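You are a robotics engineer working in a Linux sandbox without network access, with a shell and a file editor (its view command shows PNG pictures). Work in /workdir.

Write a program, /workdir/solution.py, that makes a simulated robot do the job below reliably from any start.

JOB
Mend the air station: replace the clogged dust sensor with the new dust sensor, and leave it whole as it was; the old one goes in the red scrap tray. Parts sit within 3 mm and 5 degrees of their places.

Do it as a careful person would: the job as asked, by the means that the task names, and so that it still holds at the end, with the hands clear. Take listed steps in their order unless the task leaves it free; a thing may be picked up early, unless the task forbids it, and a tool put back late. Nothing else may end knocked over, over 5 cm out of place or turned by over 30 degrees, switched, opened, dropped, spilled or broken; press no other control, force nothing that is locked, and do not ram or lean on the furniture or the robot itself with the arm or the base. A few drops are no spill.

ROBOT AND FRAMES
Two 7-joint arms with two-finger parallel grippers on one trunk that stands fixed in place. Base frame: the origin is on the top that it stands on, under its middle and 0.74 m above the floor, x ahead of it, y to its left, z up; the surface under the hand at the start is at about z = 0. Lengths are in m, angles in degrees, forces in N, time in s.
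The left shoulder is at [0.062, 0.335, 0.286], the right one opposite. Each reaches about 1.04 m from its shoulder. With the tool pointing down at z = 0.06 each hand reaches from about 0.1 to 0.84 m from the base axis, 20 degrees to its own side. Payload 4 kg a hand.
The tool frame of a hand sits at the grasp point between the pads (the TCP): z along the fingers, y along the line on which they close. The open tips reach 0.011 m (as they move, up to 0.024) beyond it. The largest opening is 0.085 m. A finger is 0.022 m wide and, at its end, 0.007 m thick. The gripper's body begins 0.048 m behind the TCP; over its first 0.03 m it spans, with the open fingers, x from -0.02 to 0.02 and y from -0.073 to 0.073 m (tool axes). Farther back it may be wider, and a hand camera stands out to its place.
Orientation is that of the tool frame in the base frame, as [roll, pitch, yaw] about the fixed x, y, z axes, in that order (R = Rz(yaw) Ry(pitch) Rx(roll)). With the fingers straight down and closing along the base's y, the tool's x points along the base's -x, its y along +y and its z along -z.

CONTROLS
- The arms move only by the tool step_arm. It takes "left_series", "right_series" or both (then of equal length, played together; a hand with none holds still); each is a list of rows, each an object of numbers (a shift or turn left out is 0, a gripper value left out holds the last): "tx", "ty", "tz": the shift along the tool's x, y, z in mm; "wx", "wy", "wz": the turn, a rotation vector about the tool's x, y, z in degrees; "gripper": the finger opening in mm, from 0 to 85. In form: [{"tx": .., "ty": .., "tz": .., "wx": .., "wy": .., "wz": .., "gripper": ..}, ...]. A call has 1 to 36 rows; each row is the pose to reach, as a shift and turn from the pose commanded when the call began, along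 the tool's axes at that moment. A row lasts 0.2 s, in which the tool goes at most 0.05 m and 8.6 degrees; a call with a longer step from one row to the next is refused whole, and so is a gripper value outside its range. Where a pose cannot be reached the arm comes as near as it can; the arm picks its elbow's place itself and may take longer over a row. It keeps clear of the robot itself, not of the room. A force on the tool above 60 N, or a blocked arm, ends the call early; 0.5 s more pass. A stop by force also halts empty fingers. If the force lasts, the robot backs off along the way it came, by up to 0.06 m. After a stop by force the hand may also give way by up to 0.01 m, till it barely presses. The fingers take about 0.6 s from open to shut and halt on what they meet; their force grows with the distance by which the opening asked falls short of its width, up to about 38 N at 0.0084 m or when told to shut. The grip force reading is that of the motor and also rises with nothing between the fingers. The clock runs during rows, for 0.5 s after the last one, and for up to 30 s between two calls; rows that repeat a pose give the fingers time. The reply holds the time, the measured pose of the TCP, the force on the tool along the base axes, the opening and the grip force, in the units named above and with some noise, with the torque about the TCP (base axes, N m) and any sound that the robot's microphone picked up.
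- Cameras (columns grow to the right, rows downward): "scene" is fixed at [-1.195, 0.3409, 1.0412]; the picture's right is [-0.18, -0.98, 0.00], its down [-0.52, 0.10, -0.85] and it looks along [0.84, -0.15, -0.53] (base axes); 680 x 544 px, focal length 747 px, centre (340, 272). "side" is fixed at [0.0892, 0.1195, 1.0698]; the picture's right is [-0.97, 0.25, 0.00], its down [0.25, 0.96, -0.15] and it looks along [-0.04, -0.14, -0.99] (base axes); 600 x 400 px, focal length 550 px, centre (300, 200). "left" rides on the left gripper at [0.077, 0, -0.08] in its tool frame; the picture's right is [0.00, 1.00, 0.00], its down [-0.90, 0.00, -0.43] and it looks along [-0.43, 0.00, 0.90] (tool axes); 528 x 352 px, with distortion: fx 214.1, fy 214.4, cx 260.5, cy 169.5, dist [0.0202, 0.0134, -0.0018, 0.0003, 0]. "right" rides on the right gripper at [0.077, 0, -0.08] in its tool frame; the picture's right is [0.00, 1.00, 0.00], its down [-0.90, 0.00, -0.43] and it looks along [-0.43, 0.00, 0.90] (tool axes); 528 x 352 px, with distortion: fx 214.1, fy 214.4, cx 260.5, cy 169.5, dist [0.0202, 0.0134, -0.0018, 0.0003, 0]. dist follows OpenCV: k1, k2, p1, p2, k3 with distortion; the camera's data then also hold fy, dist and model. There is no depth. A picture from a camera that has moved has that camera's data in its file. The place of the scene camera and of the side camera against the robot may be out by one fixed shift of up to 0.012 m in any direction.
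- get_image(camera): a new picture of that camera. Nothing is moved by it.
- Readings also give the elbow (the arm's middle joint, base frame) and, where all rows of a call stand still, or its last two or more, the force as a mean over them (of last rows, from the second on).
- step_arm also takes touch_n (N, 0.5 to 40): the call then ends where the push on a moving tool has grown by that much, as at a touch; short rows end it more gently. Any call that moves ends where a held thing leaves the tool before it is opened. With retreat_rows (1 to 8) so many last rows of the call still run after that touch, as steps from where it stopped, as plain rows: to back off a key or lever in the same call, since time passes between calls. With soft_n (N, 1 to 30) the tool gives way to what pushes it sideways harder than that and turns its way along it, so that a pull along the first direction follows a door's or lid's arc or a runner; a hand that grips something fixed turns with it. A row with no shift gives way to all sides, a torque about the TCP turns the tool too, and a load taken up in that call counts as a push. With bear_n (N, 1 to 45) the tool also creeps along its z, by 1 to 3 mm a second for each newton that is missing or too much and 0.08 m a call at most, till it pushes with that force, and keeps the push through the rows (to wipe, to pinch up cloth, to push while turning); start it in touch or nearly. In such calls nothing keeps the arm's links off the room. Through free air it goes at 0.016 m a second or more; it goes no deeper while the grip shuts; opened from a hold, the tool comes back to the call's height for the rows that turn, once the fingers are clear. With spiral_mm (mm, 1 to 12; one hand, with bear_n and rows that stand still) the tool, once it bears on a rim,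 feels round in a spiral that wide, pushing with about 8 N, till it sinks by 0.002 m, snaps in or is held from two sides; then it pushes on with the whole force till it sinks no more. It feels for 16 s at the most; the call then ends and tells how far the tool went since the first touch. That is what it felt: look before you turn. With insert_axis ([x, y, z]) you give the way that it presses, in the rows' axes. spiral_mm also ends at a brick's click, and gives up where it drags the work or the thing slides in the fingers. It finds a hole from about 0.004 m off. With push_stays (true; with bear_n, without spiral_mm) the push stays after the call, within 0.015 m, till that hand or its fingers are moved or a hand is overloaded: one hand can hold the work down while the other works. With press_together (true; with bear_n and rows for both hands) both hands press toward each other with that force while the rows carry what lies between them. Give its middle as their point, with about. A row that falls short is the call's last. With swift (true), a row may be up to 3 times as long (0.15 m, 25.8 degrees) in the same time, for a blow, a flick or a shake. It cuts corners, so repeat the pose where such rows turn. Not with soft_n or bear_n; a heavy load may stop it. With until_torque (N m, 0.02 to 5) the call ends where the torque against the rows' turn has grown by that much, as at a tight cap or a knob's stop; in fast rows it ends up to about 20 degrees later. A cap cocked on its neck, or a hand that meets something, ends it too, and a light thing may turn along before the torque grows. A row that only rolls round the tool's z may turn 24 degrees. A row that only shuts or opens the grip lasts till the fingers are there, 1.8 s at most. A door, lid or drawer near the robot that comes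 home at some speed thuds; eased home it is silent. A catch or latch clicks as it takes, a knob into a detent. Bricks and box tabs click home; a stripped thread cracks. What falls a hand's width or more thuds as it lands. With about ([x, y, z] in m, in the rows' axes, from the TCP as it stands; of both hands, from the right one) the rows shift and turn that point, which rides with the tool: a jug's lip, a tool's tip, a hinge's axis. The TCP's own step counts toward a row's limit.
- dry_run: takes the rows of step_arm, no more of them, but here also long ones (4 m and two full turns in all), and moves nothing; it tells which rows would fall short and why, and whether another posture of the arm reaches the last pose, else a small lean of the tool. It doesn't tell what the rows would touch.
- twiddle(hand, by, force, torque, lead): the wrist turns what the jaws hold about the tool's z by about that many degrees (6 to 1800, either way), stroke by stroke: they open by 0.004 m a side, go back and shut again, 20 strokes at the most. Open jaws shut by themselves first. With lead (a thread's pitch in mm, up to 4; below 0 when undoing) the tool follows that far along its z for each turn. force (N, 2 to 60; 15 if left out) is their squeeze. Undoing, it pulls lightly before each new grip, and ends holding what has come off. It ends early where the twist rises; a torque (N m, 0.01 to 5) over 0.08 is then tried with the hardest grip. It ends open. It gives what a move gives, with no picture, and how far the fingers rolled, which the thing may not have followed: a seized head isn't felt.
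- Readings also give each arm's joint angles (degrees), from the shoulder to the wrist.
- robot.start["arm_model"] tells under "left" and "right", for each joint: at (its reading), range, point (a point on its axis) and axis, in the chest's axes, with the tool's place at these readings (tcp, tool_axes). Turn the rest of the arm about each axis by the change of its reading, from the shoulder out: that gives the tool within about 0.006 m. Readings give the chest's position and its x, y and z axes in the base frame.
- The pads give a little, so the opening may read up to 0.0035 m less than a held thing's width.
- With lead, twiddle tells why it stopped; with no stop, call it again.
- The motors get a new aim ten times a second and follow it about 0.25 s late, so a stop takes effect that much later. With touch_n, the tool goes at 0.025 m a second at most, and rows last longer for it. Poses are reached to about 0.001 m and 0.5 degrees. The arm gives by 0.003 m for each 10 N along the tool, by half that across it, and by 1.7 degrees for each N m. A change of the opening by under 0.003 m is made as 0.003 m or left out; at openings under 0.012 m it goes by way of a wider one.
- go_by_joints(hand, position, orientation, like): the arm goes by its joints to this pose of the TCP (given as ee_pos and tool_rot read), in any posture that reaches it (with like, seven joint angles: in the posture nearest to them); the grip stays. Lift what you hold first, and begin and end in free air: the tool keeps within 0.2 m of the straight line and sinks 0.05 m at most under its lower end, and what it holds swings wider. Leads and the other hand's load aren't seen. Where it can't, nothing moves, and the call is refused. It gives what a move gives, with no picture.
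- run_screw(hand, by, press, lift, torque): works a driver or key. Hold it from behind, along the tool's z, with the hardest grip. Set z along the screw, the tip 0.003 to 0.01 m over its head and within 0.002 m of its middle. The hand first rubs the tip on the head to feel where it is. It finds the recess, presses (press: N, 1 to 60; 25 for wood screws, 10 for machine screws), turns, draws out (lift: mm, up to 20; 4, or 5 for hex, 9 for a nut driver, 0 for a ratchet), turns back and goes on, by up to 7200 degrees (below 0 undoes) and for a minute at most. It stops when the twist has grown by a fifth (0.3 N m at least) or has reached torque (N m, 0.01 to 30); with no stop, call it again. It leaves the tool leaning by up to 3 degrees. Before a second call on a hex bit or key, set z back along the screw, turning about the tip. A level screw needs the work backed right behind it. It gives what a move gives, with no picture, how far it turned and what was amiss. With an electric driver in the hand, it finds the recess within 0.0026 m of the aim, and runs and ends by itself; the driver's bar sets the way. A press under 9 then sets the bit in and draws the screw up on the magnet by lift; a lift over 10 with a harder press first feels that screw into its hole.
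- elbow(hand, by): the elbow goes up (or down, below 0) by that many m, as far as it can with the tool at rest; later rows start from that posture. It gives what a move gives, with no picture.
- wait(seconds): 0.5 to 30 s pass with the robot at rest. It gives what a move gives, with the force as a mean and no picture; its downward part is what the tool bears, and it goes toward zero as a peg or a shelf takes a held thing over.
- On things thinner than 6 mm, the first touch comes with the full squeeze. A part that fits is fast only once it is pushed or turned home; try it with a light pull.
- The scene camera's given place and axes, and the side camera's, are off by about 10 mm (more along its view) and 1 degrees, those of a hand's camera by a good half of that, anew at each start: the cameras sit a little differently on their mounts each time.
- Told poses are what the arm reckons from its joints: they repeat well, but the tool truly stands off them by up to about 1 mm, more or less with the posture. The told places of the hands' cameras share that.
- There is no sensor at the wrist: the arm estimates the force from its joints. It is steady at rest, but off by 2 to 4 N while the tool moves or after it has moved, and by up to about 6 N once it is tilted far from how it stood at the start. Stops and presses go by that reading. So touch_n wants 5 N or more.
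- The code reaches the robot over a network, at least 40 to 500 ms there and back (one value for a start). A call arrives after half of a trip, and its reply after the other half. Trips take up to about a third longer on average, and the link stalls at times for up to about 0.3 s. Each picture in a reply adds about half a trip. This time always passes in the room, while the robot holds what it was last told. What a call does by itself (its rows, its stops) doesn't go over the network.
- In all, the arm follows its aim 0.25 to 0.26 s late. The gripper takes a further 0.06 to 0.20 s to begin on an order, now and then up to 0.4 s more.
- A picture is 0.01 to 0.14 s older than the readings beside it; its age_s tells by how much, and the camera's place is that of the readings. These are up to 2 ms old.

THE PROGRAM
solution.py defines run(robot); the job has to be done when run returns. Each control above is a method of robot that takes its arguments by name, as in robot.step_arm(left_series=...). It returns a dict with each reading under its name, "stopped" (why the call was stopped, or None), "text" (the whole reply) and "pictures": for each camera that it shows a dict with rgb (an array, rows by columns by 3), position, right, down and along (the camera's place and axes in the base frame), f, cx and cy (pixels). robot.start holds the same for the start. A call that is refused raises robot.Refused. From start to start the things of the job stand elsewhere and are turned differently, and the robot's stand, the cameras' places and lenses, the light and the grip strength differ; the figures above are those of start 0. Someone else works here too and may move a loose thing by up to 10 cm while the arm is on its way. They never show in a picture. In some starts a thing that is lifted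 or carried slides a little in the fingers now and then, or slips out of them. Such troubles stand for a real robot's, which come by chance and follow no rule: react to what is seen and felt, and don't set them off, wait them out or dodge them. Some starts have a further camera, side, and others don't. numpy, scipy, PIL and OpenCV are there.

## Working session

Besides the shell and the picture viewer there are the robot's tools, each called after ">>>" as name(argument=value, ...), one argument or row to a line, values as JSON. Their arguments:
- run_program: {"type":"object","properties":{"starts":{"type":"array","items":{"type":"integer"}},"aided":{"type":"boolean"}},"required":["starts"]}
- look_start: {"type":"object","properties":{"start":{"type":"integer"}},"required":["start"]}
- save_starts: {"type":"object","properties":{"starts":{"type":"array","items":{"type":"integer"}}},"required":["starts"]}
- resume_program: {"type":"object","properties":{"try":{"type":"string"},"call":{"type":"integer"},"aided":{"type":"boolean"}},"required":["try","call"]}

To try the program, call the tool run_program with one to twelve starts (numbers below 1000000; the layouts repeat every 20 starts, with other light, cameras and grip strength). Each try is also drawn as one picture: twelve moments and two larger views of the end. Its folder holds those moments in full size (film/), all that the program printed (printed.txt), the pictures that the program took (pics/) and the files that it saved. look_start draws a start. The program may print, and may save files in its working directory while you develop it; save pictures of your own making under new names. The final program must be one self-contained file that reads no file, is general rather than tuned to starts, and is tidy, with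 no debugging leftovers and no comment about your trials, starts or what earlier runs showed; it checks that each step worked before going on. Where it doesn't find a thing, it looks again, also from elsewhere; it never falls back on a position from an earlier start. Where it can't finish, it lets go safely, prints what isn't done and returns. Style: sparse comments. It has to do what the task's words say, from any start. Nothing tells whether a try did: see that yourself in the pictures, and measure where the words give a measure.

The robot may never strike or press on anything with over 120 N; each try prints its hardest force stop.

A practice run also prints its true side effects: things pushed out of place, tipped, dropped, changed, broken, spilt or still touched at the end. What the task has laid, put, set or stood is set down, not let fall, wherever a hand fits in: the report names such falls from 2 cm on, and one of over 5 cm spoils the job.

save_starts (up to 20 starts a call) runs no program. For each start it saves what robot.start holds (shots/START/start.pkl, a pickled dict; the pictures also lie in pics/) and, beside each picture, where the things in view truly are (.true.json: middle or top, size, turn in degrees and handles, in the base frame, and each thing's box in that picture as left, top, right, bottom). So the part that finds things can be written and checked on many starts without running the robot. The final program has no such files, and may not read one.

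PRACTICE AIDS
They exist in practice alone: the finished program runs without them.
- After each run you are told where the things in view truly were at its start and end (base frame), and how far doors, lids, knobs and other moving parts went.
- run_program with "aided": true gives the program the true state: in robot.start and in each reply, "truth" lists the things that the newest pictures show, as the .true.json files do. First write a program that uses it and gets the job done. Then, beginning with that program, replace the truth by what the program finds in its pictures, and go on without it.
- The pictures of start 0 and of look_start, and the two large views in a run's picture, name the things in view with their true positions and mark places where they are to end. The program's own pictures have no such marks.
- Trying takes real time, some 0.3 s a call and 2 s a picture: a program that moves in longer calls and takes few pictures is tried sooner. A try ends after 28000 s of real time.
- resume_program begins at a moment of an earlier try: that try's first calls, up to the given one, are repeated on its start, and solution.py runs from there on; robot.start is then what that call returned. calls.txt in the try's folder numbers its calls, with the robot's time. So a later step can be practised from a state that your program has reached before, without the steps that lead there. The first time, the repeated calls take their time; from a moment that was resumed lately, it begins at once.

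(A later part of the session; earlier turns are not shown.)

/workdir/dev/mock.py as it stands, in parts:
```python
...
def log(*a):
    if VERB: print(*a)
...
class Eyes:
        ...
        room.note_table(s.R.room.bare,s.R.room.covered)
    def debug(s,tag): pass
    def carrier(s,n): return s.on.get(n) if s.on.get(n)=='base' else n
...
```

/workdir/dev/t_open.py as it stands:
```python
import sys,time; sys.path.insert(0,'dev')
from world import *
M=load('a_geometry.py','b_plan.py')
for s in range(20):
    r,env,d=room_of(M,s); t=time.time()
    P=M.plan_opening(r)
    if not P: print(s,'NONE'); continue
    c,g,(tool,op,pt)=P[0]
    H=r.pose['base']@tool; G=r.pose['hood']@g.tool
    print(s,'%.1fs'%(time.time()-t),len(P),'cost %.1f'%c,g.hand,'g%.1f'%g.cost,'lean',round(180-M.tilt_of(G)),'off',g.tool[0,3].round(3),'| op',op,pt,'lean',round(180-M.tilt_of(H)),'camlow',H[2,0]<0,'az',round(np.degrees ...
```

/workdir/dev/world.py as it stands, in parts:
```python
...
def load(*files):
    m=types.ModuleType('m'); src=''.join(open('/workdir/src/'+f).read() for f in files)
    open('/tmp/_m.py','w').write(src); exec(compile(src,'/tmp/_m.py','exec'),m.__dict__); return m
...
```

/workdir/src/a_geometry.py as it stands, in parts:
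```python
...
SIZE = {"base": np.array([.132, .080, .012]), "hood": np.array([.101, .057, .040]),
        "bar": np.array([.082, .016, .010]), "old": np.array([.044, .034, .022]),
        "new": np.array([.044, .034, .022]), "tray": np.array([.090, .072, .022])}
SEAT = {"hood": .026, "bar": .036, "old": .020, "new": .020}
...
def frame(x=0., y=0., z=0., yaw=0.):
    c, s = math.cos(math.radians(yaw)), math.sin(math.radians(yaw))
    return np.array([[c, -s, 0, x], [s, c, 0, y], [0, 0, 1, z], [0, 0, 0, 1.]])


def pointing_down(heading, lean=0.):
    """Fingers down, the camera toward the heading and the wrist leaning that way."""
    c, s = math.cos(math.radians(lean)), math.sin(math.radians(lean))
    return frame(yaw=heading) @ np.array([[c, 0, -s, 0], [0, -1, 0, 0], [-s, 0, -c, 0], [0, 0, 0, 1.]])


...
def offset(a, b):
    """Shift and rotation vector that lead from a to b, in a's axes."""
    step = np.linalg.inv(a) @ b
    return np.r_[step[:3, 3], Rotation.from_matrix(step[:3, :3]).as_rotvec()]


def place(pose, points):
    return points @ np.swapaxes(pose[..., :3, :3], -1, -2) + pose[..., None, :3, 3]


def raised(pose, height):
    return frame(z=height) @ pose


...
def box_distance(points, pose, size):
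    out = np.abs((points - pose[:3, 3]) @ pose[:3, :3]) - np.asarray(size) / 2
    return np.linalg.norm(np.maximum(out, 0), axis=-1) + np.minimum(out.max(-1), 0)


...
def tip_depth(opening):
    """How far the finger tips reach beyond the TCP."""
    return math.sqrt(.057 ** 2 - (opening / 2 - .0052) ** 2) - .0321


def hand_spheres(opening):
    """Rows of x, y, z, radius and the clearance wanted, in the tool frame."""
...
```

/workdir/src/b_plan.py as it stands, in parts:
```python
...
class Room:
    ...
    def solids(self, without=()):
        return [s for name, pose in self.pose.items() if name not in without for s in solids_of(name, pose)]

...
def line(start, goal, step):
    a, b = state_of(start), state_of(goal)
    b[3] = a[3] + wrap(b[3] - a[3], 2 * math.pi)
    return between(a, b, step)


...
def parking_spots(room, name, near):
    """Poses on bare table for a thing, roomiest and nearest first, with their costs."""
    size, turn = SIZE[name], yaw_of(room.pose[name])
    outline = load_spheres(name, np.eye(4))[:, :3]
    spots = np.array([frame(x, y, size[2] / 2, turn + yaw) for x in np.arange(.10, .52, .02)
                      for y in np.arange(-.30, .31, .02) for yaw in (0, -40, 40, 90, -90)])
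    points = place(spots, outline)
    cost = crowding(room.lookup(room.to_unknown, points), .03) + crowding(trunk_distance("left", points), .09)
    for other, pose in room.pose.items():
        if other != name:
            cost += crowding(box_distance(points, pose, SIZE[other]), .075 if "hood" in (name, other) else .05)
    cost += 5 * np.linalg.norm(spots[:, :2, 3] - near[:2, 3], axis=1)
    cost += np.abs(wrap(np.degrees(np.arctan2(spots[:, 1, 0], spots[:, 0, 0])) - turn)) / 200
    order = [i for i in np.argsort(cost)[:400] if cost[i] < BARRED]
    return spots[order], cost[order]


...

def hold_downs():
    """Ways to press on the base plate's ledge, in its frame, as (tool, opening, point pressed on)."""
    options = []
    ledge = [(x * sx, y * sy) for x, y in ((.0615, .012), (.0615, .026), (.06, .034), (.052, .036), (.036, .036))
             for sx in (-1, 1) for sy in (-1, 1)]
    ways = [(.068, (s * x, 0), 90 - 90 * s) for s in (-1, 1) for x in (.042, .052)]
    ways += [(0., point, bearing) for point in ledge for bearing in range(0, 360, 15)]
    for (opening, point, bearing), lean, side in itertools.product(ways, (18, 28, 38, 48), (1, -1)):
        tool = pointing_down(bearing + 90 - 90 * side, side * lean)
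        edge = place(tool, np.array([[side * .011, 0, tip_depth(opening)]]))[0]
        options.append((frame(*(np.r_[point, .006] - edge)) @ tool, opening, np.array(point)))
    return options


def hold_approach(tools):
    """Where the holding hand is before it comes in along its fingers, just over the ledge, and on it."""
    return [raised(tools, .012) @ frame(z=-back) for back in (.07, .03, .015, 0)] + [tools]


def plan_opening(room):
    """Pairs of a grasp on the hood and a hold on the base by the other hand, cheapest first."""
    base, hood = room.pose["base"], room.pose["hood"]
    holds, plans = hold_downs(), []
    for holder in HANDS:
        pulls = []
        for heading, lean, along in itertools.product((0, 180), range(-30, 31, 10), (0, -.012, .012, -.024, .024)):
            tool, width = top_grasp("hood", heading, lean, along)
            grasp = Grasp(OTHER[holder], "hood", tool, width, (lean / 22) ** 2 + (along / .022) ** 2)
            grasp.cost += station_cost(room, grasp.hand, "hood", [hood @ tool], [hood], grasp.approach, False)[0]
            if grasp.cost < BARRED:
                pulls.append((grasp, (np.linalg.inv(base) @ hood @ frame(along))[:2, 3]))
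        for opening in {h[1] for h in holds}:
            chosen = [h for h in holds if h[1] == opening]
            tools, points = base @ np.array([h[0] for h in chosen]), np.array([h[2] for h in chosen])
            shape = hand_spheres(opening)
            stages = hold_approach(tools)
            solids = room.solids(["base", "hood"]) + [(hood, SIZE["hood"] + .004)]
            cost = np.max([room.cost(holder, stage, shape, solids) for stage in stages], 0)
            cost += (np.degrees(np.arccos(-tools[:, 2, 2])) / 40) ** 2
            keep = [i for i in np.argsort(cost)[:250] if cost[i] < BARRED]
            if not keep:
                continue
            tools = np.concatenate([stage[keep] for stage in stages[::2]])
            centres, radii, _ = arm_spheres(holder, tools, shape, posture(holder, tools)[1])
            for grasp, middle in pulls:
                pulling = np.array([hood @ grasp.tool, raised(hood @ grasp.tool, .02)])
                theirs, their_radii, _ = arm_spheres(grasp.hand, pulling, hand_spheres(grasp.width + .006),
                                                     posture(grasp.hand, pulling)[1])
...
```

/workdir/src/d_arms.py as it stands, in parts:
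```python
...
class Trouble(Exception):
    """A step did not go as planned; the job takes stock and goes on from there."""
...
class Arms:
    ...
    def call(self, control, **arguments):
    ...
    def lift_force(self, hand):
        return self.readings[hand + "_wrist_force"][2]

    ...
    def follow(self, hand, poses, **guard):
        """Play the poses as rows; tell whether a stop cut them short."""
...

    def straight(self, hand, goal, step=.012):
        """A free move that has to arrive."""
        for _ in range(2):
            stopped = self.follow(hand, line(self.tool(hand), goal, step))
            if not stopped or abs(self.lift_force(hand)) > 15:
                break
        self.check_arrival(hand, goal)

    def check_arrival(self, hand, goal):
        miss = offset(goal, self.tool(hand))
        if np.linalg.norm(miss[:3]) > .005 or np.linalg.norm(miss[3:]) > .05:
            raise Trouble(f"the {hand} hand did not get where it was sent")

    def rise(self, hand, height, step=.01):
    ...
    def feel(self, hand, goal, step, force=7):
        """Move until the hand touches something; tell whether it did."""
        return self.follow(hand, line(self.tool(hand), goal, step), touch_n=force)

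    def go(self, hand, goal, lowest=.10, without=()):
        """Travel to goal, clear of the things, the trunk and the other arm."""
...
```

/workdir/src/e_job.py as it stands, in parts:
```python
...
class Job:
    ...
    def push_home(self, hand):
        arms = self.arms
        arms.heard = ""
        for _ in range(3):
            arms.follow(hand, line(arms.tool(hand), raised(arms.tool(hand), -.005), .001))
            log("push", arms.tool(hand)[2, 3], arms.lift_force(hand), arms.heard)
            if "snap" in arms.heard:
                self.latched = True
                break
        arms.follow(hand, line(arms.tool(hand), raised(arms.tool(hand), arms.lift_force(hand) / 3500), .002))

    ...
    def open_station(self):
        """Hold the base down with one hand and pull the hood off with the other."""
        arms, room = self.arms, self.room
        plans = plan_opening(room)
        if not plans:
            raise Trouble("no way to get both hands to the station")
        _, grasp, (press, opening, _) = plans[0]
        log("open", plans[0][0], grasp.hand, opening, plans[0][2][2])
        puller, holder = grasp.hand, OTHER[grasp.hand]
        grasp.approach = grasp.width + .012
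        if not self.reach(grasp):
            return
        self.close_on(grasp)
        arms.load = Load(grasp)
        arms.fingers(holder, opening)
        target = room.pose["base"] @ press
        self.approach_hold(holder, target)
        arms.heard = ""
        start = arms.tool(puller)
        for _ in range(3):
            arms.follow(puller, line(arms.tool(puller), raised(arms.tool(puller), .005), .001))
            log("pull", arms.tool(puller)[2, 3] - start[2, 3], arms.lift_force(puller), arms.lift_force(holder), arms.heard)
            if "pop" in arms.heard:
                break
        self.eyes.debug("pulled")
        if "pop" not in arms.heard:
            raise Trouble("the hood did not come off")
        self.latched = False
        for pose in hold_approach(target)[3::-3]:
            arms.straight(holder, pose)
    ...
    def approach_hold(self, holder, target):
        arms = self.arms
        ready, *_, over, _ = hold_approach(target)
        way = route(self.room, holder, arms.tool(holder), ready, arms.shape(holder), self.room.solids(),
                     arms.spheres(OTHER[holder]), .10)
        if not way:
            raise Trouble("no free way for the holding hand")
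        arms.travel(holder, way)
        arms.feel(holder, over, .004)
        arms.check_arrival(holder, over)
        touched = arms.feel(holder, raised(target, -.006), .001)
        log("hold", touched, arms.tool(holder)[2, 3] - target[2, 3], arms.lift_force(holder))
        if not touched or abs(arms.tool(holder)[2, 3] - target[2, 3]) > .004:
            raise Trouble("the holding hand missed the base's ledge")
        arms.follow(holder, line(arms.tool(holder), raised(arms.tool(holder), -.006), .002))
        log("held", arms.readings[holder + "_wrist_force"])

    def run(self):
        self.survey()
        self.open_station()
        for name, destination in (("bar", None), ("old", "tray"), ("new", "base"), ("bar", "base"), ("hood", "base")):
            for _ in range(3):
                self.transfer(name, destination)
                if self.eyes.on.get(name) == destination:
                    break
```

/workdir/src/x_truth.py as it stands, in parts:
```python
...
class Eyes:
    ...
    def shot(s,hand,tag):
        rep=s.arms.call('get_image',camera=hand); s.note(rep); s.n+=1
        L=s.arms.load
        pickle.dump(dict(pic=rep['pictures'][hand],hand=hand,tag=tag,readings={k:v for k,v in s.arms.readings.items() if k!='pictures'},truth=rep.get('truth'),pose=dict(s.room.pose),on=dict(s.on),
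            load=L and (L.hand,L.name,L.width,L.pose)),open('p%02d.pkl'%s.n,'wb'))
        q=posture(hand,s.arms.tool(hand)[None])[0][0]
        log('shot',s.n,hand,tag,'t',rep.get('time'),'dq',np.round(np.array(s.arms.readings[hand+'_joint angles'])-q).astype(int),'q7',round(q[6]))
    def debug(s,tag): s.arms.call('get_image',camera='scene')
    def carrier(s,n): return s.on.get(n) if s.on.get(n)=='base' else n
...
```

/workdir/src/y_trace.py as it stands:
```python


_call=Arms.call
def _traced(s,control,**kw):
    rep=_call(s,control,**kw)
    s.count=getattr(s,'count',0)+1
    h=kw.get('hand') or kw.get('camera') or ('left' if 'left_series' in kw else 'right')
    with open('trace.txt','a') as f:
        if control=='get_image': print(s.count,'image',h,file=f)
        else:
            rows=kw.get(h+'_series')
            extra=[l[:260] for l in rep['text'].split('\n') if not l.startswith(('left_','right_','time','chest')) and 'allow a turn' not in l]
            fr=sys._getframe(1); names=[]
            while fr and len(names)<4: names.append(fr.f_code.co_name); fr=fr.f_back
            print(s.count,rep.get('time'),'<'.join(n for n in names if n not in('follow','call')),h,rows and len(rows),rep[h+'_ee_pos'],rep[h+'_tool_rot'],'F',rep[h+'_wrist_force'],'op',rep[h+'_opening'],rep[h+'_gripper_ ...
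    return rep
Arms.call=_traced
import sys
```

```bash
cd /workdir && cat > /tmp/hold.py <<'E'
import sys; sys.path.insert(0,'dev')
from world import *
M=load('a_geometry.py','b_plan.py')
sh=M.hand_spheres(0.); tip=M.tip_depth(0)
C=np.array([[x,y,tip] for x in(-.011,.011) for y in(-.007,.007)])
pts=np.array([(x,y,.012) for x in np.arange(.03,.066,.001) for y in np.arange(0,.04,.001) if x>.051 or y>.029])
inside=np.minimum(.066-pts[:,0],.04-pts[:,1])
hood=M.frame(z=.032)
print('rows: lean, roll; columns azimuth', list(range(-30,121,15)))
for lean in (20,30,40,50,60):
  for roll in (0,-20,20,-45,45,90):
    row=[]
    for az in range(-30,121,15):
        T=M.pointing_down(az,lean)@M.frame(yaw=roll)
        c=M.place(T,C); lowest=c[c[:,2]<c[:,2].min()+1e-5]
        S=M.place(T,sh[:,:3]); best=(-1,)
        for k in lowest:
            P=pts[:,None]+(S-k)
            gap=(M.box_distance(P,hood,M.SIZE['hood'])-sh[:,3]).min(1)
            m=np.minimum(gap,inside); best=max(best,(m.max(),*pts[m.argmax(),:2]))
        row.append('%4.1f(%2.0f,%2.0f)'%tuple(1000*np.array(best)))
    low=(S-k)[sh[:,3]>.01,2]-sh[sh[:,3]>.01,3]
    print('%2d %3d'%(lean,roll),' '.join(row),'low %.0f'%(1000*low.min()+12))
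E
python /tmp/hold.py
```

```text
rows: lean, roll; columns azimuth [-30, -15, 0, 15, 30, 45, 60, 75, 90, 105, 120]
20   0  3.8(62,36)  4.0(62,36)  3.0(62,37)  2.0(63,37)  0.2(30,39) -0.1(65,39)  2.2(63, 0)  3.5(62,34)  4.0(62,36)  3.2(62,36)  3.0(63,37) low 44
20 -20  2.3(63,37)  2.0(64,38)  1.5(64,38) -1.8(59,39) -1.2(63,39) -2.4(63,39) -2.4(65,39) -1.7(65,39)  0.6(65,39) -1.6(65,39) -2.7(65,39) low 44
20  20 -1.2(65,39)  0.0(65,39) -2.0(65,39) -2.4(65,39) -3.4(65,36) -1.5(65,36) -1.7(65, 0)  1.2(64,38)  2.0(64,34)  2.7(63,37)  2.0(64,38) low 44
20 -45  0.2(65,39) -0.7(65,39) -0.1(65,39) -1.4(65,39) -3.4(65, 0)  0.2(65,39)  1.8(64,38)  1.9(64,38)  2.0(64,38)  2.0(64,37)  2.2(63,37) low 43
20  45  2.0(64,38)  2.0(64,38)  1.9(64,38)  1.2(64,38) -0.2(65,39) -2.4(65,39) -2.4(65,38) -0.7(65,38) -1.1(65,37)  0.1(65,39)  1.0(65,39) low 43
20  90  7.0(57,33)  6.6(59,33)  5.5(57,34)  4.0(30,36)  2.2(63,37)  3.0(63, 0)  4.0(62, 0)  6.0(60, 0)  7.5(58,15)  8.0(58,32)  8.0(58,32) low 40
30   0  5.0(61,35)  4.2(61,35)  4.0(61,36)  3.0(59,37)  1.0(65,39)  1.0(65,39)  3.0(63, 0)  4.1(61,35)  4.9(61,35)  5.0(61,33)  4.8(61,35) low 43
30 -20  3.0(63,37)  3.0(63,37)  2.0(63,38) -0.8(65,34) -0.3(62,39) -1.1(63,39) -1.4(65,33)  1.0(65,39)  1.0(65,38)  1.6(64,38)  1.0(65,39) low 42
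30  20  1.1(64,38)  1.0(65,39)  0.6(65,39) -0.6(64,39) -1.8(65,36) -0.3(65,36) -1.0(65, 0)  1.6(64,21)  3.0(63,37)  3.0(63,37)  3.0(63,35) low 42
30 -45  1.0(64,39) -1.0(63,39) -0.1(64,39) -0.7(65,39) -1.8(65, 0)  1.9(64,34)  2.8(63,37)  2.9(63,37)  2.6(63,36)  3.0(63,37)  3.0(63,37) low 41
30  45  3.0(63,37)  2.0(63,37)  2.7(63,37)  2.5(63,37)  1.1(64,38) -1.1(62,39) -1.4(65,38) -0.3(65,38) -1.1(65,33)  1.0(65,38)  1.0(65,39) low 41
30  90  7.0(57,33)  6.6(59,33)  5.5(53,34)  4.0(30,36)  3.0(63,37)  3.0(63,35)  4.4(61, 0)  6.0(60, 0)  7.5(58, 9)  8.0(58,32)  8.0(58,32) low 36
40   0  5.4(60,34)  5.0(60,34)  4.9(61,35)  3.1(58,36)  1.1(63,38)  1.6(64,38)  3.1(62, 0)  5.0(60,33)  5.4(60,34)  5.2(60,34)  5.0(60,34) low 39
40 -20  3.9(62,36)  3.0(62,37)  2.0(60,38)  1.0(65,35)  0.8(62,39)  0.7(64,39) -0.1(65, 0)  1.7(64,38)  2.0(64,37)  2.0(64,38)  2.0(64,38) low 39
40  20  2.0(64,37)  2.0(64,38)  1.6(64,38)  0.0(61,39)  0.4(65,37)  1.0(65,36)  0.6(65,39)  2.0(64,10)  3.4(62,36)  3.6(62,36)  3.0(62,37) low 39
40 -45  1.0(65,38) -1.0(65,34) -0.1(63,39) -0.0(63,39)  0.4(65, 0)  2.7(63,37)  3.6(62,36)  3.0(61,37)  2.8(63,37)  3.8(62,36)  3.0(62,37) low 37
40  45  3.0(61,37)  2.8(63,37)  3.7(62,36)  3.0(61,37)  2.4(63,37)  0.7(59,39) -0.1(65,37)  0.2(65,37) -1.1(65,29)  1.0(65,34)  1.6(64,38) low 37
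40  90  7.0(56,33)  6.8(59,33)  5.5(48,34)  4.0(61,36)  3.1(62,36)  3.9(62,34)  5.0(61, 0)  6.0(60, 0)  7.5(58, 3)  8.0(58,32)  8.0(58,32) low 32
50   0  6.0(59,34)  6.0(60,34)  5.4(60,34)  3.8(54,36)  2.0(62,38)  2.5(63,37)  4.0(62, 0)  5.8(60,32)  6.0(60,31)  6.0(59,34)  6.0(60,34) low 15
50 -20  4.0(62,36)  3.7(62,36)  2.0(64,38)  2.0(64,36)  1.7(64,38)  1.9(63,38)  1.0(65, 0)  2.8(63,37)  2.7(63,37)  2.2(63,37)  2.0(63,38) low 20
50  20  3.0(63,37)  2.8(63,37)  2.9(63,37)  0.8(65,39)  2.0(64,38)  2.0(64,35)  1.8(64,38)  2.0(64, 3)  4.0(62,35)  4.0(62,34)  4.0(61,36) low 20
50 -45  1.0(62,38)  0.8(65,37)  1.0(65,36)  0.8(65,39)  2.0(64, 0)  3.6(62,36)  4.0(62,34)  3.9(62,36)  3.0(63,37)  3.6(62,34)  4.0(62,36) low 33
50  45  3.0(59,37)  3.0(63,30)  4.1(61,35)  4.0(62,36)  3.2(62,36)  1.9(59,38)  1.0(65,36)  1.0(65,39)  0.5(62,39)  1.1(64,37)  1.6(64,38) low 33
50  90  7.0(57,33)  6.8(59,33)  5.5(60,34)  4.5(61,35)  4.0(61,36)  4.1(61,35)  5.0(60, 0)  6.2(59, 0)  7.5(58, 9)  8.0(58,32)  8.0(58,32) low 22
60   0  6.8(59,33)  6.7(59,33)  5.5(57,34)  4.0(43,36)  3.0(61,37)  3.7(62,36)  5.0(61, 0)  6.0(60,21)  6.8(59,33)  6.8(59,33)  6.6(59,33) low -10
60 -20  4.7(61,35)  3.0(58,37)  2.4(63,37)  3.5(62,36)  3.0(63,36)  3.0(61,37)  2.0(64,26)  3.0(63,35)  3.0(62,37)  2.8(63,37)  2.3(63,37) low -4
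60  20  3.0(63,35)  3.2(62,36)  2.9(61,37)  2.0(64,26)  3.0(62,37)  3.0(63,34)  3.0(61,37)  2.6(63,37)  4.0(62,32)  4.4(61,35)  4.0(61,35) low -4
60 -45  0.9(60,39)  2.0(64,38)  2.2(63,37)  2.0(64, 0)  3.3(62,25)  4.6(61,35)  5.0(61,33)  4.3(59,35)  3.0(62,36)  3.2(62,36)  4.0(61,36) low 13
60  45  3.0(62,37)  4.0(62,30)  5.0(61,35)  4.7(61,35)  4.3(61,35)  3.0(58,37)  2.0(64,35)  2.0(62,38)  1.7(63,38)  1.0(65,34)  1.7(64,38) low 13
60  90  7.0(57,33)  6.5(59,33)  6.0(60,34)  5.0(59,35)  5.0(61,35)  5.0(61,31)  6.0(60, 0)  6.7(59, 0)  7.5(58, 5)  8.0(58,32)  8.0(58,32) low 6
```

```bash
cd /workdir && python - <<'E'
s=open('src/b_plan.py').read()
a=s.index("def hold_downs"); b=s.index("def plan_opening")
s=s[:a]+'''def hold_approach(tools):
    """Stages of the holding hand: coming in along its fingers, just over the ledge, and on it."""
    return [raised(tools, .006) @ frame(z=-back) for back in (.075, .03, .015, 0)] + [tools]


def hold_downs():
    """Ways to press on the base plate's ledge, in its frame, as (tool, opening, point pressed on, cost)."""
    options, leans = [], (18, 28, 38, 48)
    for end, x, lean, side in itertools.product((-1, 1), (.042, .052), leans, (-1, 1)):
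        tool = pointing_down(90 - 90 * end * side, side * lean)
        edge = place(tool, np.array([[side * .011, 0, tip_depth(.068)]]))[0]
        options.append((frame(*(np.array([end * x, 0, .006]) - edge)) @ tool, .068, np.array([end * x, 0]), 0.))
    ledge = np.array([(x * sx, y * sy, .006) for x, y in ((.061, .035), (.0595, .0335), (.058, .032), (.0595, .018), (.045, .0345))
                      for sx in (-1, 1) for sy in (-1, 1)])
    inside = (SIZE["base"][:2] / 2 - np.abs(ledge[:, :2])).min(1)
    shape = hand_spheres(0)
    tips = np.array([(x, y, tip_depth(0)) for x in (-.011, .011) for y in (-.007, .007)])
    for bearing, lean, roll in itertools.product(range(0, 360, 15), leans, (0, 90, 180, 270)):
        tool = pointing_down(bearing, lean) @ frame(yaw=roll)
        turned = place(tool, tips)
        for corner in turned[turned[:, 2] < turned[:, 2].min() + 1e-4]:
            tools = np.array([frame(*(point - corner)) @ tool for point in ledge])
            centres = place(np.array(hold_approach(tools)[1:]), shape[:, :3])
            gap = (box_distance(centres, frame(z=SEAT["hood"]), SIZE["hood"]) - shape[:, 3]).min((0, 2))
            options += [(tools[i], 0., ledge[i, :2], .5 + ((.009 - min(gap[i], inside[i])) / .004) ** 2)
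                        for i in np.flatnonzero(gap > .004)]
    return options


'''+s[b:]
s=s.replace("""            solids = room.solids(["base", "hood"]) + [(hood, SIZE["hood"] + .004)]
            cost = np.max([room.cost(holder, stage, shape, solids) for stage in stages], 0)
            cost += (np.degrees(np.arccos(-tools[:, 2, 2])) / 40) ** 2
""","""            cost = np.max([room.cost(holder, stage, shape, room.solids(["base"])) for stage in stages[::2]], 0)
            cost += (np.degrees(np.arccos(-tools[:, 2, 2])) / 40) ** 2 + [h[3] for h in chosen]
""")
s=s.replace("np.argsort(cost)[:250]","np.argsort(cost)[:400]")
open('src/b_plan.py','w').write(s)
s=open('src/e_job.py').read()
s=s.replace("(press, opening, _)","(press, opening, *_)")
open('src/e_job.py','w').write(s)
s=open('dev/t_open.py').read()
s=s.replace("(tool,op,pt)","(tool,op,pt,hc)").replace("'camlow',H[2,0]<0","'camz %.1f hc %.1f'%(H[2,0],hc)")
open('dev/t_open.py','w').write(s)
E
python dev/t_open.py
```

```text
0 3.2s 82 cost 3.7 right g0.8 lean 20 off 0.004 | op 0.0 [-0.058  0.032] lean 28 camz 0.0 hc 0.6 az 90 [0.06, 0.164, 0.288] [0.111, 0.307, 0.151]
1 4.6s 233 cost 3.0 right g2.2 lean 30 off -0.006 | op 0.068 [-0.042  0.   ] lean 28 camz -0.5 hc 0.0 az 180 [0.033, 0.153, 0.245] [0.159, 0.362, 0.171]
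2 6.9s 365 cost 2.4 right g0.8 lean 20 off -0.004 | op 0.068 [0.052 0.   ] lean 28 camz -0.5 hc 0.0 az 0 [0.176, 0.328, 0.318] [0.052, 0.227, 0.188]
3 5.8s 222 cost 3.4 left g0.2 lean 10 off 0.002 | op 0.0 [-0.0595 -0.018 ] lean 28 camz -0.0 hc 1.1 az -105 [0.136, 0.34, 0.448] [0.118, 0.303, 0.371]
4 5.0s 155 cost 3.3 right g0.0 lean 0 off 0.0 | op 0.0 [0.058 0.032] lean 38 camz -0.0 hc 0.6 az 90 [0.16, 0.228, 0.213] [0.166, 0.348, 0.421]
5 7.1s 389 cost 2.4 right g0.8 lean 20 off 0.004 | op 0.068 [-0.052  0.   ] lean 28 camz -0.5 hc 0.0 az 180 [0.016, 0.178, 0.297] [0.182, 0.356, 0.203]
6 4.4s 174 cost 3.3 left g0.0 lean 0 off 0.0 | op 0.0 [-0.058  0.032] lean 38 camz 0.0 hc 0.6 az 90 [0.022, 0.139, 0.204] [0.136, 0.335, 0.423]
7 6.5s 380 cost 2.2 right g0.2 lean 10 off -0.002 | op 0.068 [0.042 0.   ] lean 38 camz -0.6 hc 0.0 az 0 [0.148, 0.307, 0.319] [0.054, 0.225, 0.188]
8 6.1s 164 cost 3.4 left g0.3 lean 0 off 0.012 | op 0.0 [0.058 0.032] lean 38 camz 0.0 hc 0.6 az 90 [0.182, 0.346, 0.256] [0.193, 0.378, 0.424]
9 4.2s 257 cost 3.7 right g0.8 lean 20 off 0.004 | op 0.0 [-0.0595  0.018 ] lean 18 camz 0.0 hc 0.9 az 90 [0.013, 0.104, 0.187] [0.092, 0.257, 0.105]
10 5.8s 303 cost 3.2 left g0.5 lean 10 off 0.01 | op 0.0 [0.0595 0.0335] lean 28 camz -0.0 hc 0.9 az -15 [0.11, 0.225, 0.171] [0.054, 0.2, 0.278]
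11 5.4s 196 cost 2.9 left g1.1 lean 20 off 0.008 | op 0.068 [0.042 0.   ] lean 48 camz -0.7 hc 0.0 az 0 [0.239, 0.405, 0.262] [0.182, 0.358, 0.398]
12 5.7s 262 cost 2.4 right g0.8 lean 20 off 0.004 | op 0.068 [-0.052  0.   ] lean 28 camz -0.5 hc 0.0 az 180 [0.018, 0.166, 0.274] [0.2, 0.38, 0.208]
13 6.8s 315 cost 2.5 left g1.0 lean 20 off -0.004 | op 0.068 [0.052 0.   ] lean 28 camz -0.5 hc 0.0 az 0 [0.096, 0.218, 0.212] [0.023, 0.167, 0.262]
14 7.3s 287 cost 3.3 right g0.0 lean 0 off 0.0 | op 0.0 [ 0.058 -0.032] lean 38 camz 0.0 hc 0.6 az -90 [0.208, 0.377, 0.4] [0.08, 0.248, 0.31]
15 5.4s 321 cost 2.7 right g1.1 lean 20 off 0.004 | op 0.068 [-0.052  0.   ] lean 28 camz -0.5 hc 0.0 az 180 [0.061, 0.263, 0.38] [0.119, 0.309, 0.198]
16 5.5s 237 cost 3.3 left g0.0 lean 0 off 0.0 | op 0.0 [-0.058 -0.032] lean 38 camz -0.0 hc 0.6 az -90 [0.116, 0.32, 0.434] [0.099, 0.279, 0.35]
17 4.0s 122 cost 3.4 left g0.2 lean 10 off 0.002 | op 0.0 [-0.0595  0.018 ] lean 28 camz 0.0 hc 1.1 az 105 [0.064, 0.171, 0.184] [0.122, 0.308, 0.367]
18 7.3s 399 cost 2.3 right g0.2 lean 10 off -0.002 | op 0.068 [0.052 0.   ] lean 38 camz -0.6 hc 0.0 az 0 [0.124, 0.278, 0.292] [0.024, 0.137, 0.177]
19 6.1s 268 cost 2.9 right g1.1 lean 20 off -0.008 | op 0.068 [-0.042  0.   ] lean 48 camz -0.7 hc 0.0 az 180 [0.047, 0.249, 0.365] [0.1, 0.281, 0.193]
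```

```bash
cd /workdir && python - <<'E'
s=open('src/e_job.py').read()
s=s.replace("""        for _ in range(3):
            arms.follow(puller, line(arms.tool(puller), raised(arms.tool(puller), .005), .001))""","""        for _ in range(8):
            arms.follow(puller, line(arms.tool(puller), raised(arms.tool(puller), .002), .001))""")
s=s.replace('log("pull", arms.tool(puller)[2, 3] - start[2, 3],','log("pull", round(arms.tool(puller)[2, 3] - start[2, 3], 4),')
s=s.replace("""        for _ in range(3):
            arms.follow(hand, line(arms.tool(hand), raised(arms.tool(hand), -.005), .001))""","""        for _ in range(6):
            arms.follow(hand, line(arms.tool(hand), raised(arms.tool(hand), -.003), .001))""")
open('src/e_job.py','w').write(s)
s=open('src/x_truth.py').read()
s=s.replace("        log('shot',s.n,hand,tag,'t',rep.get('time'),'dq',np.round(np.array(s.arms.readings[hand+'_joint angles'])-q).astype(int),'q7',round(q[6]))","        dq=np.round(np.array(s.arms.readings[hand+'_joint angles'])-q).astype(int)\n        if abs(dq[2])>25: log('shot',s.n,hand,tag,'dq',dq,'q7',round(q[6]))")
s=s.replace("    def debug(s,tag): s.arms.call('get_image',camera='scene')","    def debug(s,tag): pass")
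open('src/x_truth.py','w').write(s)
E
cat src/a_geometry.py src/b_plan.py src/d_arms.py src/e_job.py src/x_truth.py src/y_trace.py > solution.py; python dev/mock.py 4
```

```text
4 cpu 10 t 224 calls 123 pics 27 env [0.015 0.151 0.157] top 0.062 
```

>>> run_program(
  starts=[4,0,9,17],
  aided=true,
)

```text
start 4: the program ran to its end; ended at 97 s after 38 calls; force stops 0; side effects: as base is still touched; as hood is still touched; picture: runs/017_start4/film.png
truly, at the start (base frame, m): air station base middle [0.206, -0.05, 0.024], turned -90.0 degrees; new dust sensor middle [0.47, -0.129, 0.011], turned 94.0 degrees; air station hood middle [0.206, -0.05, 0.032], turned -90.0 degrees; red scrap tray top [0.352, -0.006, 0.004], turned -11.0 degrees; orange power switch middle [0.436, 0.279, 0.089], slid to 0.0 (shut 0.0, open 0.016); scrap tray middle [0.352, -0.006, 0.011], turned -11.0 degrees; blue patch lead middle [0.33, 0.188, 0.003]; green patch lead middle [0.24, 0.188, 0.003]; blue plug middle [0.352, 0.315, 0.006], turned 0.0 degrees; blue plug middle [0.308, 0.315, 0.006], turned 0.0 degrees; green plug middle [0.262, 0.315, 0.006], turned 0.0 degrees; green plug middle [0.218, 0.315, 0.006], turned 0.0 degrees; patch chart middle [0.637, 0.365, 0.187], turned -90.0 degrees
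truly, at the end (base frame, m): air station base middle [0.206, -0.05, 0.024], turned -90.0 degrees; new dust sensor middle [0.47, -0.129, 0.011], turned 94.0 degrees; air station hood middle [0.206, -0.05, 0.032], turned -90.0 degrees; red scrap tray top [0.352, -0.006, 0.004], turned -11.0 degrees; scrap tray middle [0.352, -0.006, 0.011], turned -11.0 degrees; green patch lead middle [0.24, 0.188, 0.003]; blue patch lead middle [0.33, 0.188, 0.003]; green plug middle [0.218, 0.315, 0.006], turned 0.0 degrees; green plug middle [0.262, 0.315, 0.006], turned 0.0 degrees; blue plug middle [0.308, 0.315, 0.006], turned 0.0 degrees; blue plug middle [0.352, 0.315, 0.006], turned 0.0 degrees; orange t-shirt middle [0.078, -0.514, 0.026], its own corners (two of the hem, then the upper outer ends) [[0.06, -0.506, 0.001], [0.094, -0.565, 0.001], [0.116, -0.601, 0.005], [0.012, -0.441, 0.001]], the middle of its top edge [0.079, -0.629, 0.001], 24% lying open
truly, parts that move: orange power switch slides from 0 (shut) to 16 (open) mm: 0 at the start, 0 to 0 on the way, 0 at the end
open 3.298325 right 0.0 [0.058 0.032]
shot 5 right base dq [-23   3 -29  -1  13   4 -14] q7 71
hold False -0.002343796950717486 5.8
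Traceback (most recent call last):
  File "solution.py", line 985, in run
    try: Job(robot).run()
         ~~~~~~~~~~~~~~^^
  File "solution.py", line 921, in run
    self.open_station()
    ~~~~~~~~~~~~~~~~~^^
  File "solution.py", line 884, in open_station
    self.approach_hold(holder, target)
    ~~~~~~~~~~~~~~~~~~^^^^^^^^^^^^^^^^
  File "solution.py", line 915, in approach_hold
    raise Trouble("the holding hand missed the base's ledge")
<run_path>.Trouble: the holding hand missed the base's ledge

start 0: the program ran to its end; ended at 108 s after 46 calls; force stops 0; side effects: as hood is still touched; picture: runs/017_start0/film.png
truly, at the start (base frame, m): air station base middle [0.125, 0.154, 0.024], turned -109.0 degrees; new dust sensor middle [0.074, -0.073, 0.011], turned 53.0 degrees; air station hood middle [0.125, 0.154, 0.032], turned -109.0 degrees; red scrap tray top [0.192, -0.022, 0.004], turned -148.0 degrees; orange power switch middle [0.47, 0.207, 0.089], slid to 0.0 (shut 0.0, open 0.016); red plug middle [0.413, 0.458, 0.006], turned 135.0 degrees; blue patch lead middle [0.331, 0.218, 0.003]; red plug middle [0.444, 0.427, 0.006], turned 135.0 degrees; scrap tray middle [0.192, -0.022, 0.011], turned -148.0 degrees; patch chart middle [0.674, 0.125, 0.187], turned -135.0 degrees; yellow plug middle [0.476, 0.394, 0.006], turned 135.0 degrees; green plug middle [0.341, 0.386, 0.006], turned -45.0 degrees; green plug middle [0.372, 0.355, 0.006], turned -45.0 degrees; yellow plug middle [0.507, 0.363, 0.006], turned 135.0 degrees; blue plug middle [0.405, 0.323, 0.006], turned -45.0 degrees; blue plug middle [0.436, 0.292, 0.006], turned -45.0 degrees
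truly, at the end (base frame, m): air station base middle [0.125, 0.154, 0.024], turned -109.0 degrees; new dust sensor middle [0.074, -0.073, 0.011], turned 53.0 degrees; air station hood middle [0.125, 0.154, 0.035], turned -109.0 degrees; red scrap tray top [0.192, -0.022, 0.004], turned -148.0 degrees; green patch lead middle [0.268, 0.282, 0.003]; blue patch lead middle [0.331, 0.218, 0.003]; scrap tray middle [0.192, -0.022, 0.011], turned -148.0 degrees; green plug middle [0.341, 0.386, 0.006], turned -45.0 degrees; green plug middle [0.372, 0.355, 0.006], turned -45.0 degrees; blue plug middle [0.405, 0.323, 0.006], turned -45.0 degrees; orange power switch middle [0.47, 0.207, 0.089], slid to 0.0 (shut 0.0, open 0.016); red plug middle [0.413, 0.458, 0.006], turned 135.0 degrees; red plug middle [0.444, 0.427, 0.006], turned 135.0 degrees; yellow plug middle [0.476, 0.394, 0.006], turned 135.0 degrees
truly, parts that move: orange power switch slides from 0 (shut) to 16 (open) mm: 0 at the start, 0 to 0 on the way, 0 at the end
open 3.7152086268417523 right 0.0 [-0.058  0.032]
hold True -0.00196182945969655 1.0
held [-0.2, -0.9, 19.0]
pull 0.0001 -4.0 19.3 
pull 0.0038 -0.7 19.3 pop
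Traceback (most recent call last):
  File "solution.py", line 985, in run
    try: Job(robot).run()
         ~~~~~~~~~~~~~~^^
  File "solution.py", line 921, in run
    self.open_station()
    ~~~~~~~~~~~~~~~~~^^
  File "solution.py", line 897, in open_station
    arms.straight(holder, pose)
    ~~~~~~~~~~~~~^^^^^^^^^^^^^^
  File "solution.py", line 601, in straight
    self.check_arrival(hand, goal)
    ~~~~~~~~~~~~~~~~~~^^^^^^^^^^^^
  File "solution.py", line 606, in check_arrival
    raise Trouble(f"the {hand} hand did not get where it was sent")
<run_path>.Trouble: the left hand did not get where it was sent

start 9: the program ran to its end; ended at 104 s after 51 calls; force stops 0; side effects: as hood is still touched; picture: runs/017_start9/film.png
truly, at the start (base frame, m): air station base middle [0.237, 0.192, 0.024], turned -161.0 degrees; new dust sensor middle [0.053, 0.126, 0.011], turned 100.0 degrees; air station hood middle [0.237, 0.192, 0.032], turned -161.0 degrees; red scrap tray top [0.2, 0.016, 0.004], turned 157.0 degrees; orange power switch middle [0.506, 0.313, 0.089], slid to 0.0 (shut 0.0, open 0.016); blue plug middle [0.44, 0.429, 0.006], turned -45.0 degrees; green plug middle [0.408, 0.461, 0.006], turned -45.0 degrees; blue plug middle [0.471, 0.398, 0.006], turned -45.0 degrees; green plug middle [0.377, 0.492, 0.006], turned -45.0 degrees; yellow plug middle [0.512, 0.5, 0.006], turned 135.0 degrees; red plug middle [0.479, 0.533, 0.006], turned 135.0 degrees; yellow plug middle [0.543, 0.469, 0.006], turned 135.0 degrees; red plug middle [0.448, 0.564, 0.006], turned 135.0 degrees; green patch lead middle [0.303, 0.388, 0.003]; blue patch lead middle [0.366, 0.324, 0.003]; scrap tray middle [0.2, 0.016, 0.011], turned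 157.0 degrees
truly, at the end (base frame, m): air station base middle [0.237, 0.192, 0.024], turned -161.0 degrees; new dust sensor middle [0.053, 0.126, 0.011], turned 100.0 degrees; air station hood middle [0.237, 0.191, 0.036], turned -161.0 degrees; red scrap tray top [0.2, 0.016, 0.004], turned 157.0 degrees; blue patch lead middle [0.366, 0.324, 0.003]; scrap tray middle [0.2, 0.016, 0.011], turned 157.0 degrees; green patch lead middle [0.303, 0.388, 0.003]; orange power switch middle [0.506, 0.313, 0.089], slid to 0.0 (shut 0.0, open 0.016); blue plug middle [0.471, 0.398, 0.006], turned -45.0 degrees; blue plug middle [0.44, 0.429, 0.006], turned -45.0 degrees; green plug middle [0.408, 0.461, 0.006], turned -45.0 degrees; green plug middle [0.377, 0.492, 0.006], turned -45.0 degrees; yellow plug middle [0.543, 0.469, 0.006], turned 135.0 degrees; yellow plug middle [0.512, 0.5, 0.006], turned 135.0 degrees; red plug middle [0.479, 0.533, 0.006], turned 135.0 degrees; red plug middle [0.448, 0.564, 0.006], turned 135.0 degrees
truly, parts that move: orange power switch slides from 0 (shut) to 16 (open) mm: 0 at the start, 0 to 0 on the way, 0 at the end
open 3.680209029378368 right 0.0 [-0.0595  0.018 ]
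hold True -0.0014183709624403448 2.2
held [-0.6, -1.7, 17.9]
pull 0.0002 -5.4 18.6 
pull 0.0048 -1.7 18.7 pop
Traceback (most recent call last):
  File "solution.py", line 985, in run
    try: Job(robot).run()
         ~~~~~~~~~~~~~~^^
  File "solution.py", line 921, in run
    self.open_station()
    ~~~~~~~~~~~~~~~~~^^
  File "solution.py", line 897, in open_station
    arms.straight(holder, pose)
    ~~~~~~~~~~~~~^^^^^^^^^^^^^^
  File "solution.py", line 601, in straight
    self.check_arrival(hand, goal)
    ~~~~~~~~~~~~~~~~~~^^^^^^^^^^^^
  File "solution.py", line 606, in check_arrival
    raise Trouble(f"the {hand} hand did not get where it was sent")
<run_path>.Trouble: the left hand did not get where it was sent

start 17: the program ran to its end; ended at 105 s after 58 calls; force stops 0; side effects: as hood is still touched; picture: runs/017_start17/film.png
truly, at the start (base frame, m): air station base middle [0.185, 0.116, 0.024], turned -111.0 degrees; new dust sensor middle [0.143, -0.057, 0.011], turned -155.0 degrees; air station hood middle [0.185, 0.116, 0.032], turned -111.0 degrees; red scrap tray top [0.308, 0.03, 0.004], turned 3.0 degrees; scrap tray middle [0.308, 0.03, 0.011], turned 3.0 degrees; red plug middle [0.483, 0.458, 0.006], turned 135.0 degrees; red plug middle [0.515, 0.427, 0.006], turned 135.0 degrees; yellow plug middle [0.547, 0.394, 0.006], turned 135.0 degrees; green plug middle [0.412, 0.386, 0.006], turned -45.0 degrees; yellow plug middle [0.578, 0.363, 0.006], turned 135.0 degrees; green plug middle [0.443, 0.355, 0.006], turned -45.0 degrees; orange power switch middle [0.541, 0.207, 0.089], slid to 0.0 (shut 0.0, open 0.016); blue plug middle [0.476, 0.323, 0.006], turned -45.0 degrees; blue plug middle [0.507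, 0.292, 0.006], turned -45.0 degrees; blue patch lead middle [0.402, 0.218, 0.003]; green patch lead middle [0.338, 0.281, 0.003]
truly, at the end (base frame, m): air station base middle [0.185, 0.116, 0.024], turned -111.0 degrees; new dust sensor middle [0.143, -0.057, 0.011], turned -155.0 degrees; air station hood middle [0.185, 0.116, 0.034], turned -111.0 degrees; red scrap tray top [0.308, 0.03, 0.004], turned 3.0 degrees; green patch lead middle [0.338, 0.281, 0.003]; scrap tray middle [0.308, 0.03, 0.011], turned 3.0 degrees; blue patch lead middle [0.402, 0.218, 0.003]; green plug middle [0.412, 0.386, 0.006], turned -45.0 degrees; green plug middle [0.443, 0.355, 0.006], turned -45.0 degrees; blue plug middle [0.476, 0.323, 0.006], turned -45.0 degrees; blue plug middle [0.507, 0.292, 0.006], turned -45.0 degrees; orange power switch middle [0.541, 0.207, 0.089], slid to 0.0 (shut 0.0, open 0.016); red plug middle [0.483, 0.458, 0.006], turned 135.0 degrees
truly, parts that move: orange power switch slides from 0 (shut) to 16 (open) mm: 0 at the start, 0 to 0 on the way, 0 at the end
open 3.3820440542209664 left 0.0 [-0.0595  0.018 ]
hold True -0.0022618294596965516 2.4
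held [0.3, -3.0, 12.3]
pull 0.0022 0.2 12.6 pop
Traceback (most recent call last):
  File "solution.py", line 985, in run
    try: Job(robot).run()
         ~~~~~~~~~~~~~~^^
  File "solution.py", line 921, in run
    self.open_station()
    ~~~~~~~~~~~~~~~~~^^
  File "solution.py", line 897, in open_station
    arms.straight(holder, pose)
    ~~~~~~~~~~~~~^^^^^^^^^^^^^^
  File "solution.py", line 601, in straight
    self.check_arrival(hand, goal)
    ~~~~~~~~~~~~~~~~~~^^^^^^^^^^^^
  File "solution.py", line 606, in check_arrival
    raise Trouble(f"the {hand} hand did not get where it was sent")
<run_path>.Trouble: the right hand did not get where it was sent
```

```bash
cd /workdir && python - <<'E'
s=open('src/d_arms.py').read()
a=s.index('    def straight('); b=s.index('    def check_arrival')
s=s[:a]+'''    def straight(self, hand, goal, step=.012):
        """A free move that has to arrive; a hand that was pressing needs a second go."""
        for _ in range(3):
            stopped = self.follow(hand, line(self.tool(hand), goal, step))
            if np.linalg.norm(offset(goal, self.tool(hand))[:3]) < .002 or stopped and abs(self.lift_force(hand)) > 15:
                break
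        self.check_arrival(hand, goal)

    def shift_up(self, hand, height, step=.001):
        """Change the commanded height, whether or not the hand can follow."""
        self.follow(hand, line(self.tool(hand), raised(self.tool(hand), height), step))

'''+s[b:]
open('src/d_arms.py','w').write(s)
s=open('src/e_job.py').read()
a=s.index('        touched = arms.feel(holder'); b=s.index('    def run(self)')
s=s[:a]+'''        idle = arms.lift_force(holder)
        touched = arms.feel(holder, raised(target, -.012), .0012)
        log("hold", touched, round(arms.tool(holder)[2, 3] - target[2, 3], 4), arms.lift_force(holder))
        if not touched or not -.006 < arms.tool(holder)[2, 3] - target[2, 3] < .003:
            raise Trouble("the holding hand missed the base's ledge")
        for _ in range(4):
            if arms.lift_force(holder) - idle < 14:
                arms.shift_up(holder, -.004, .002)
        log("held", arms.readings[holder + "_wrist_force"], round(arms.tool(holder)[2, 3] - target[2, 3], 4))

'''+s[b:]
s=s.replace("arms.follow(puller, line(arms.tool(puller), raised(arms.tool(puller), .002), .001))","arms.shift_up(puller, .003)").replace("for _ in range(8):\n            arms.shift_up","for _ in range(5):\n            arms.shift_up")
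s=s.replace("arms.follow(hand, line(arms.tool(hand), raised(arms.tool(hand), -.003), .001))","arms.shift_up(hand, -.003)")
s=s.replace("arms.follow(hand, line(arms.tool(hand), raised(arms.tool(hand), arms.lift_force(hand) / 3500), .002))","arms.shift_up(hand, arms.lift_force(hand) / 3500, .002)")
open('src/e_job.py','w').write(s)
E
cat src/a_geometry.py src/b_plan.py src/d_arms.py src/e_job.py src/x_truth.py src/y_trace.py > solution.py; python dev/mock.py 4
```

```text
4 cpu 11 t 228 calls 126 pics 27 env [0.015 0.151 0.157] top 0.062 
```

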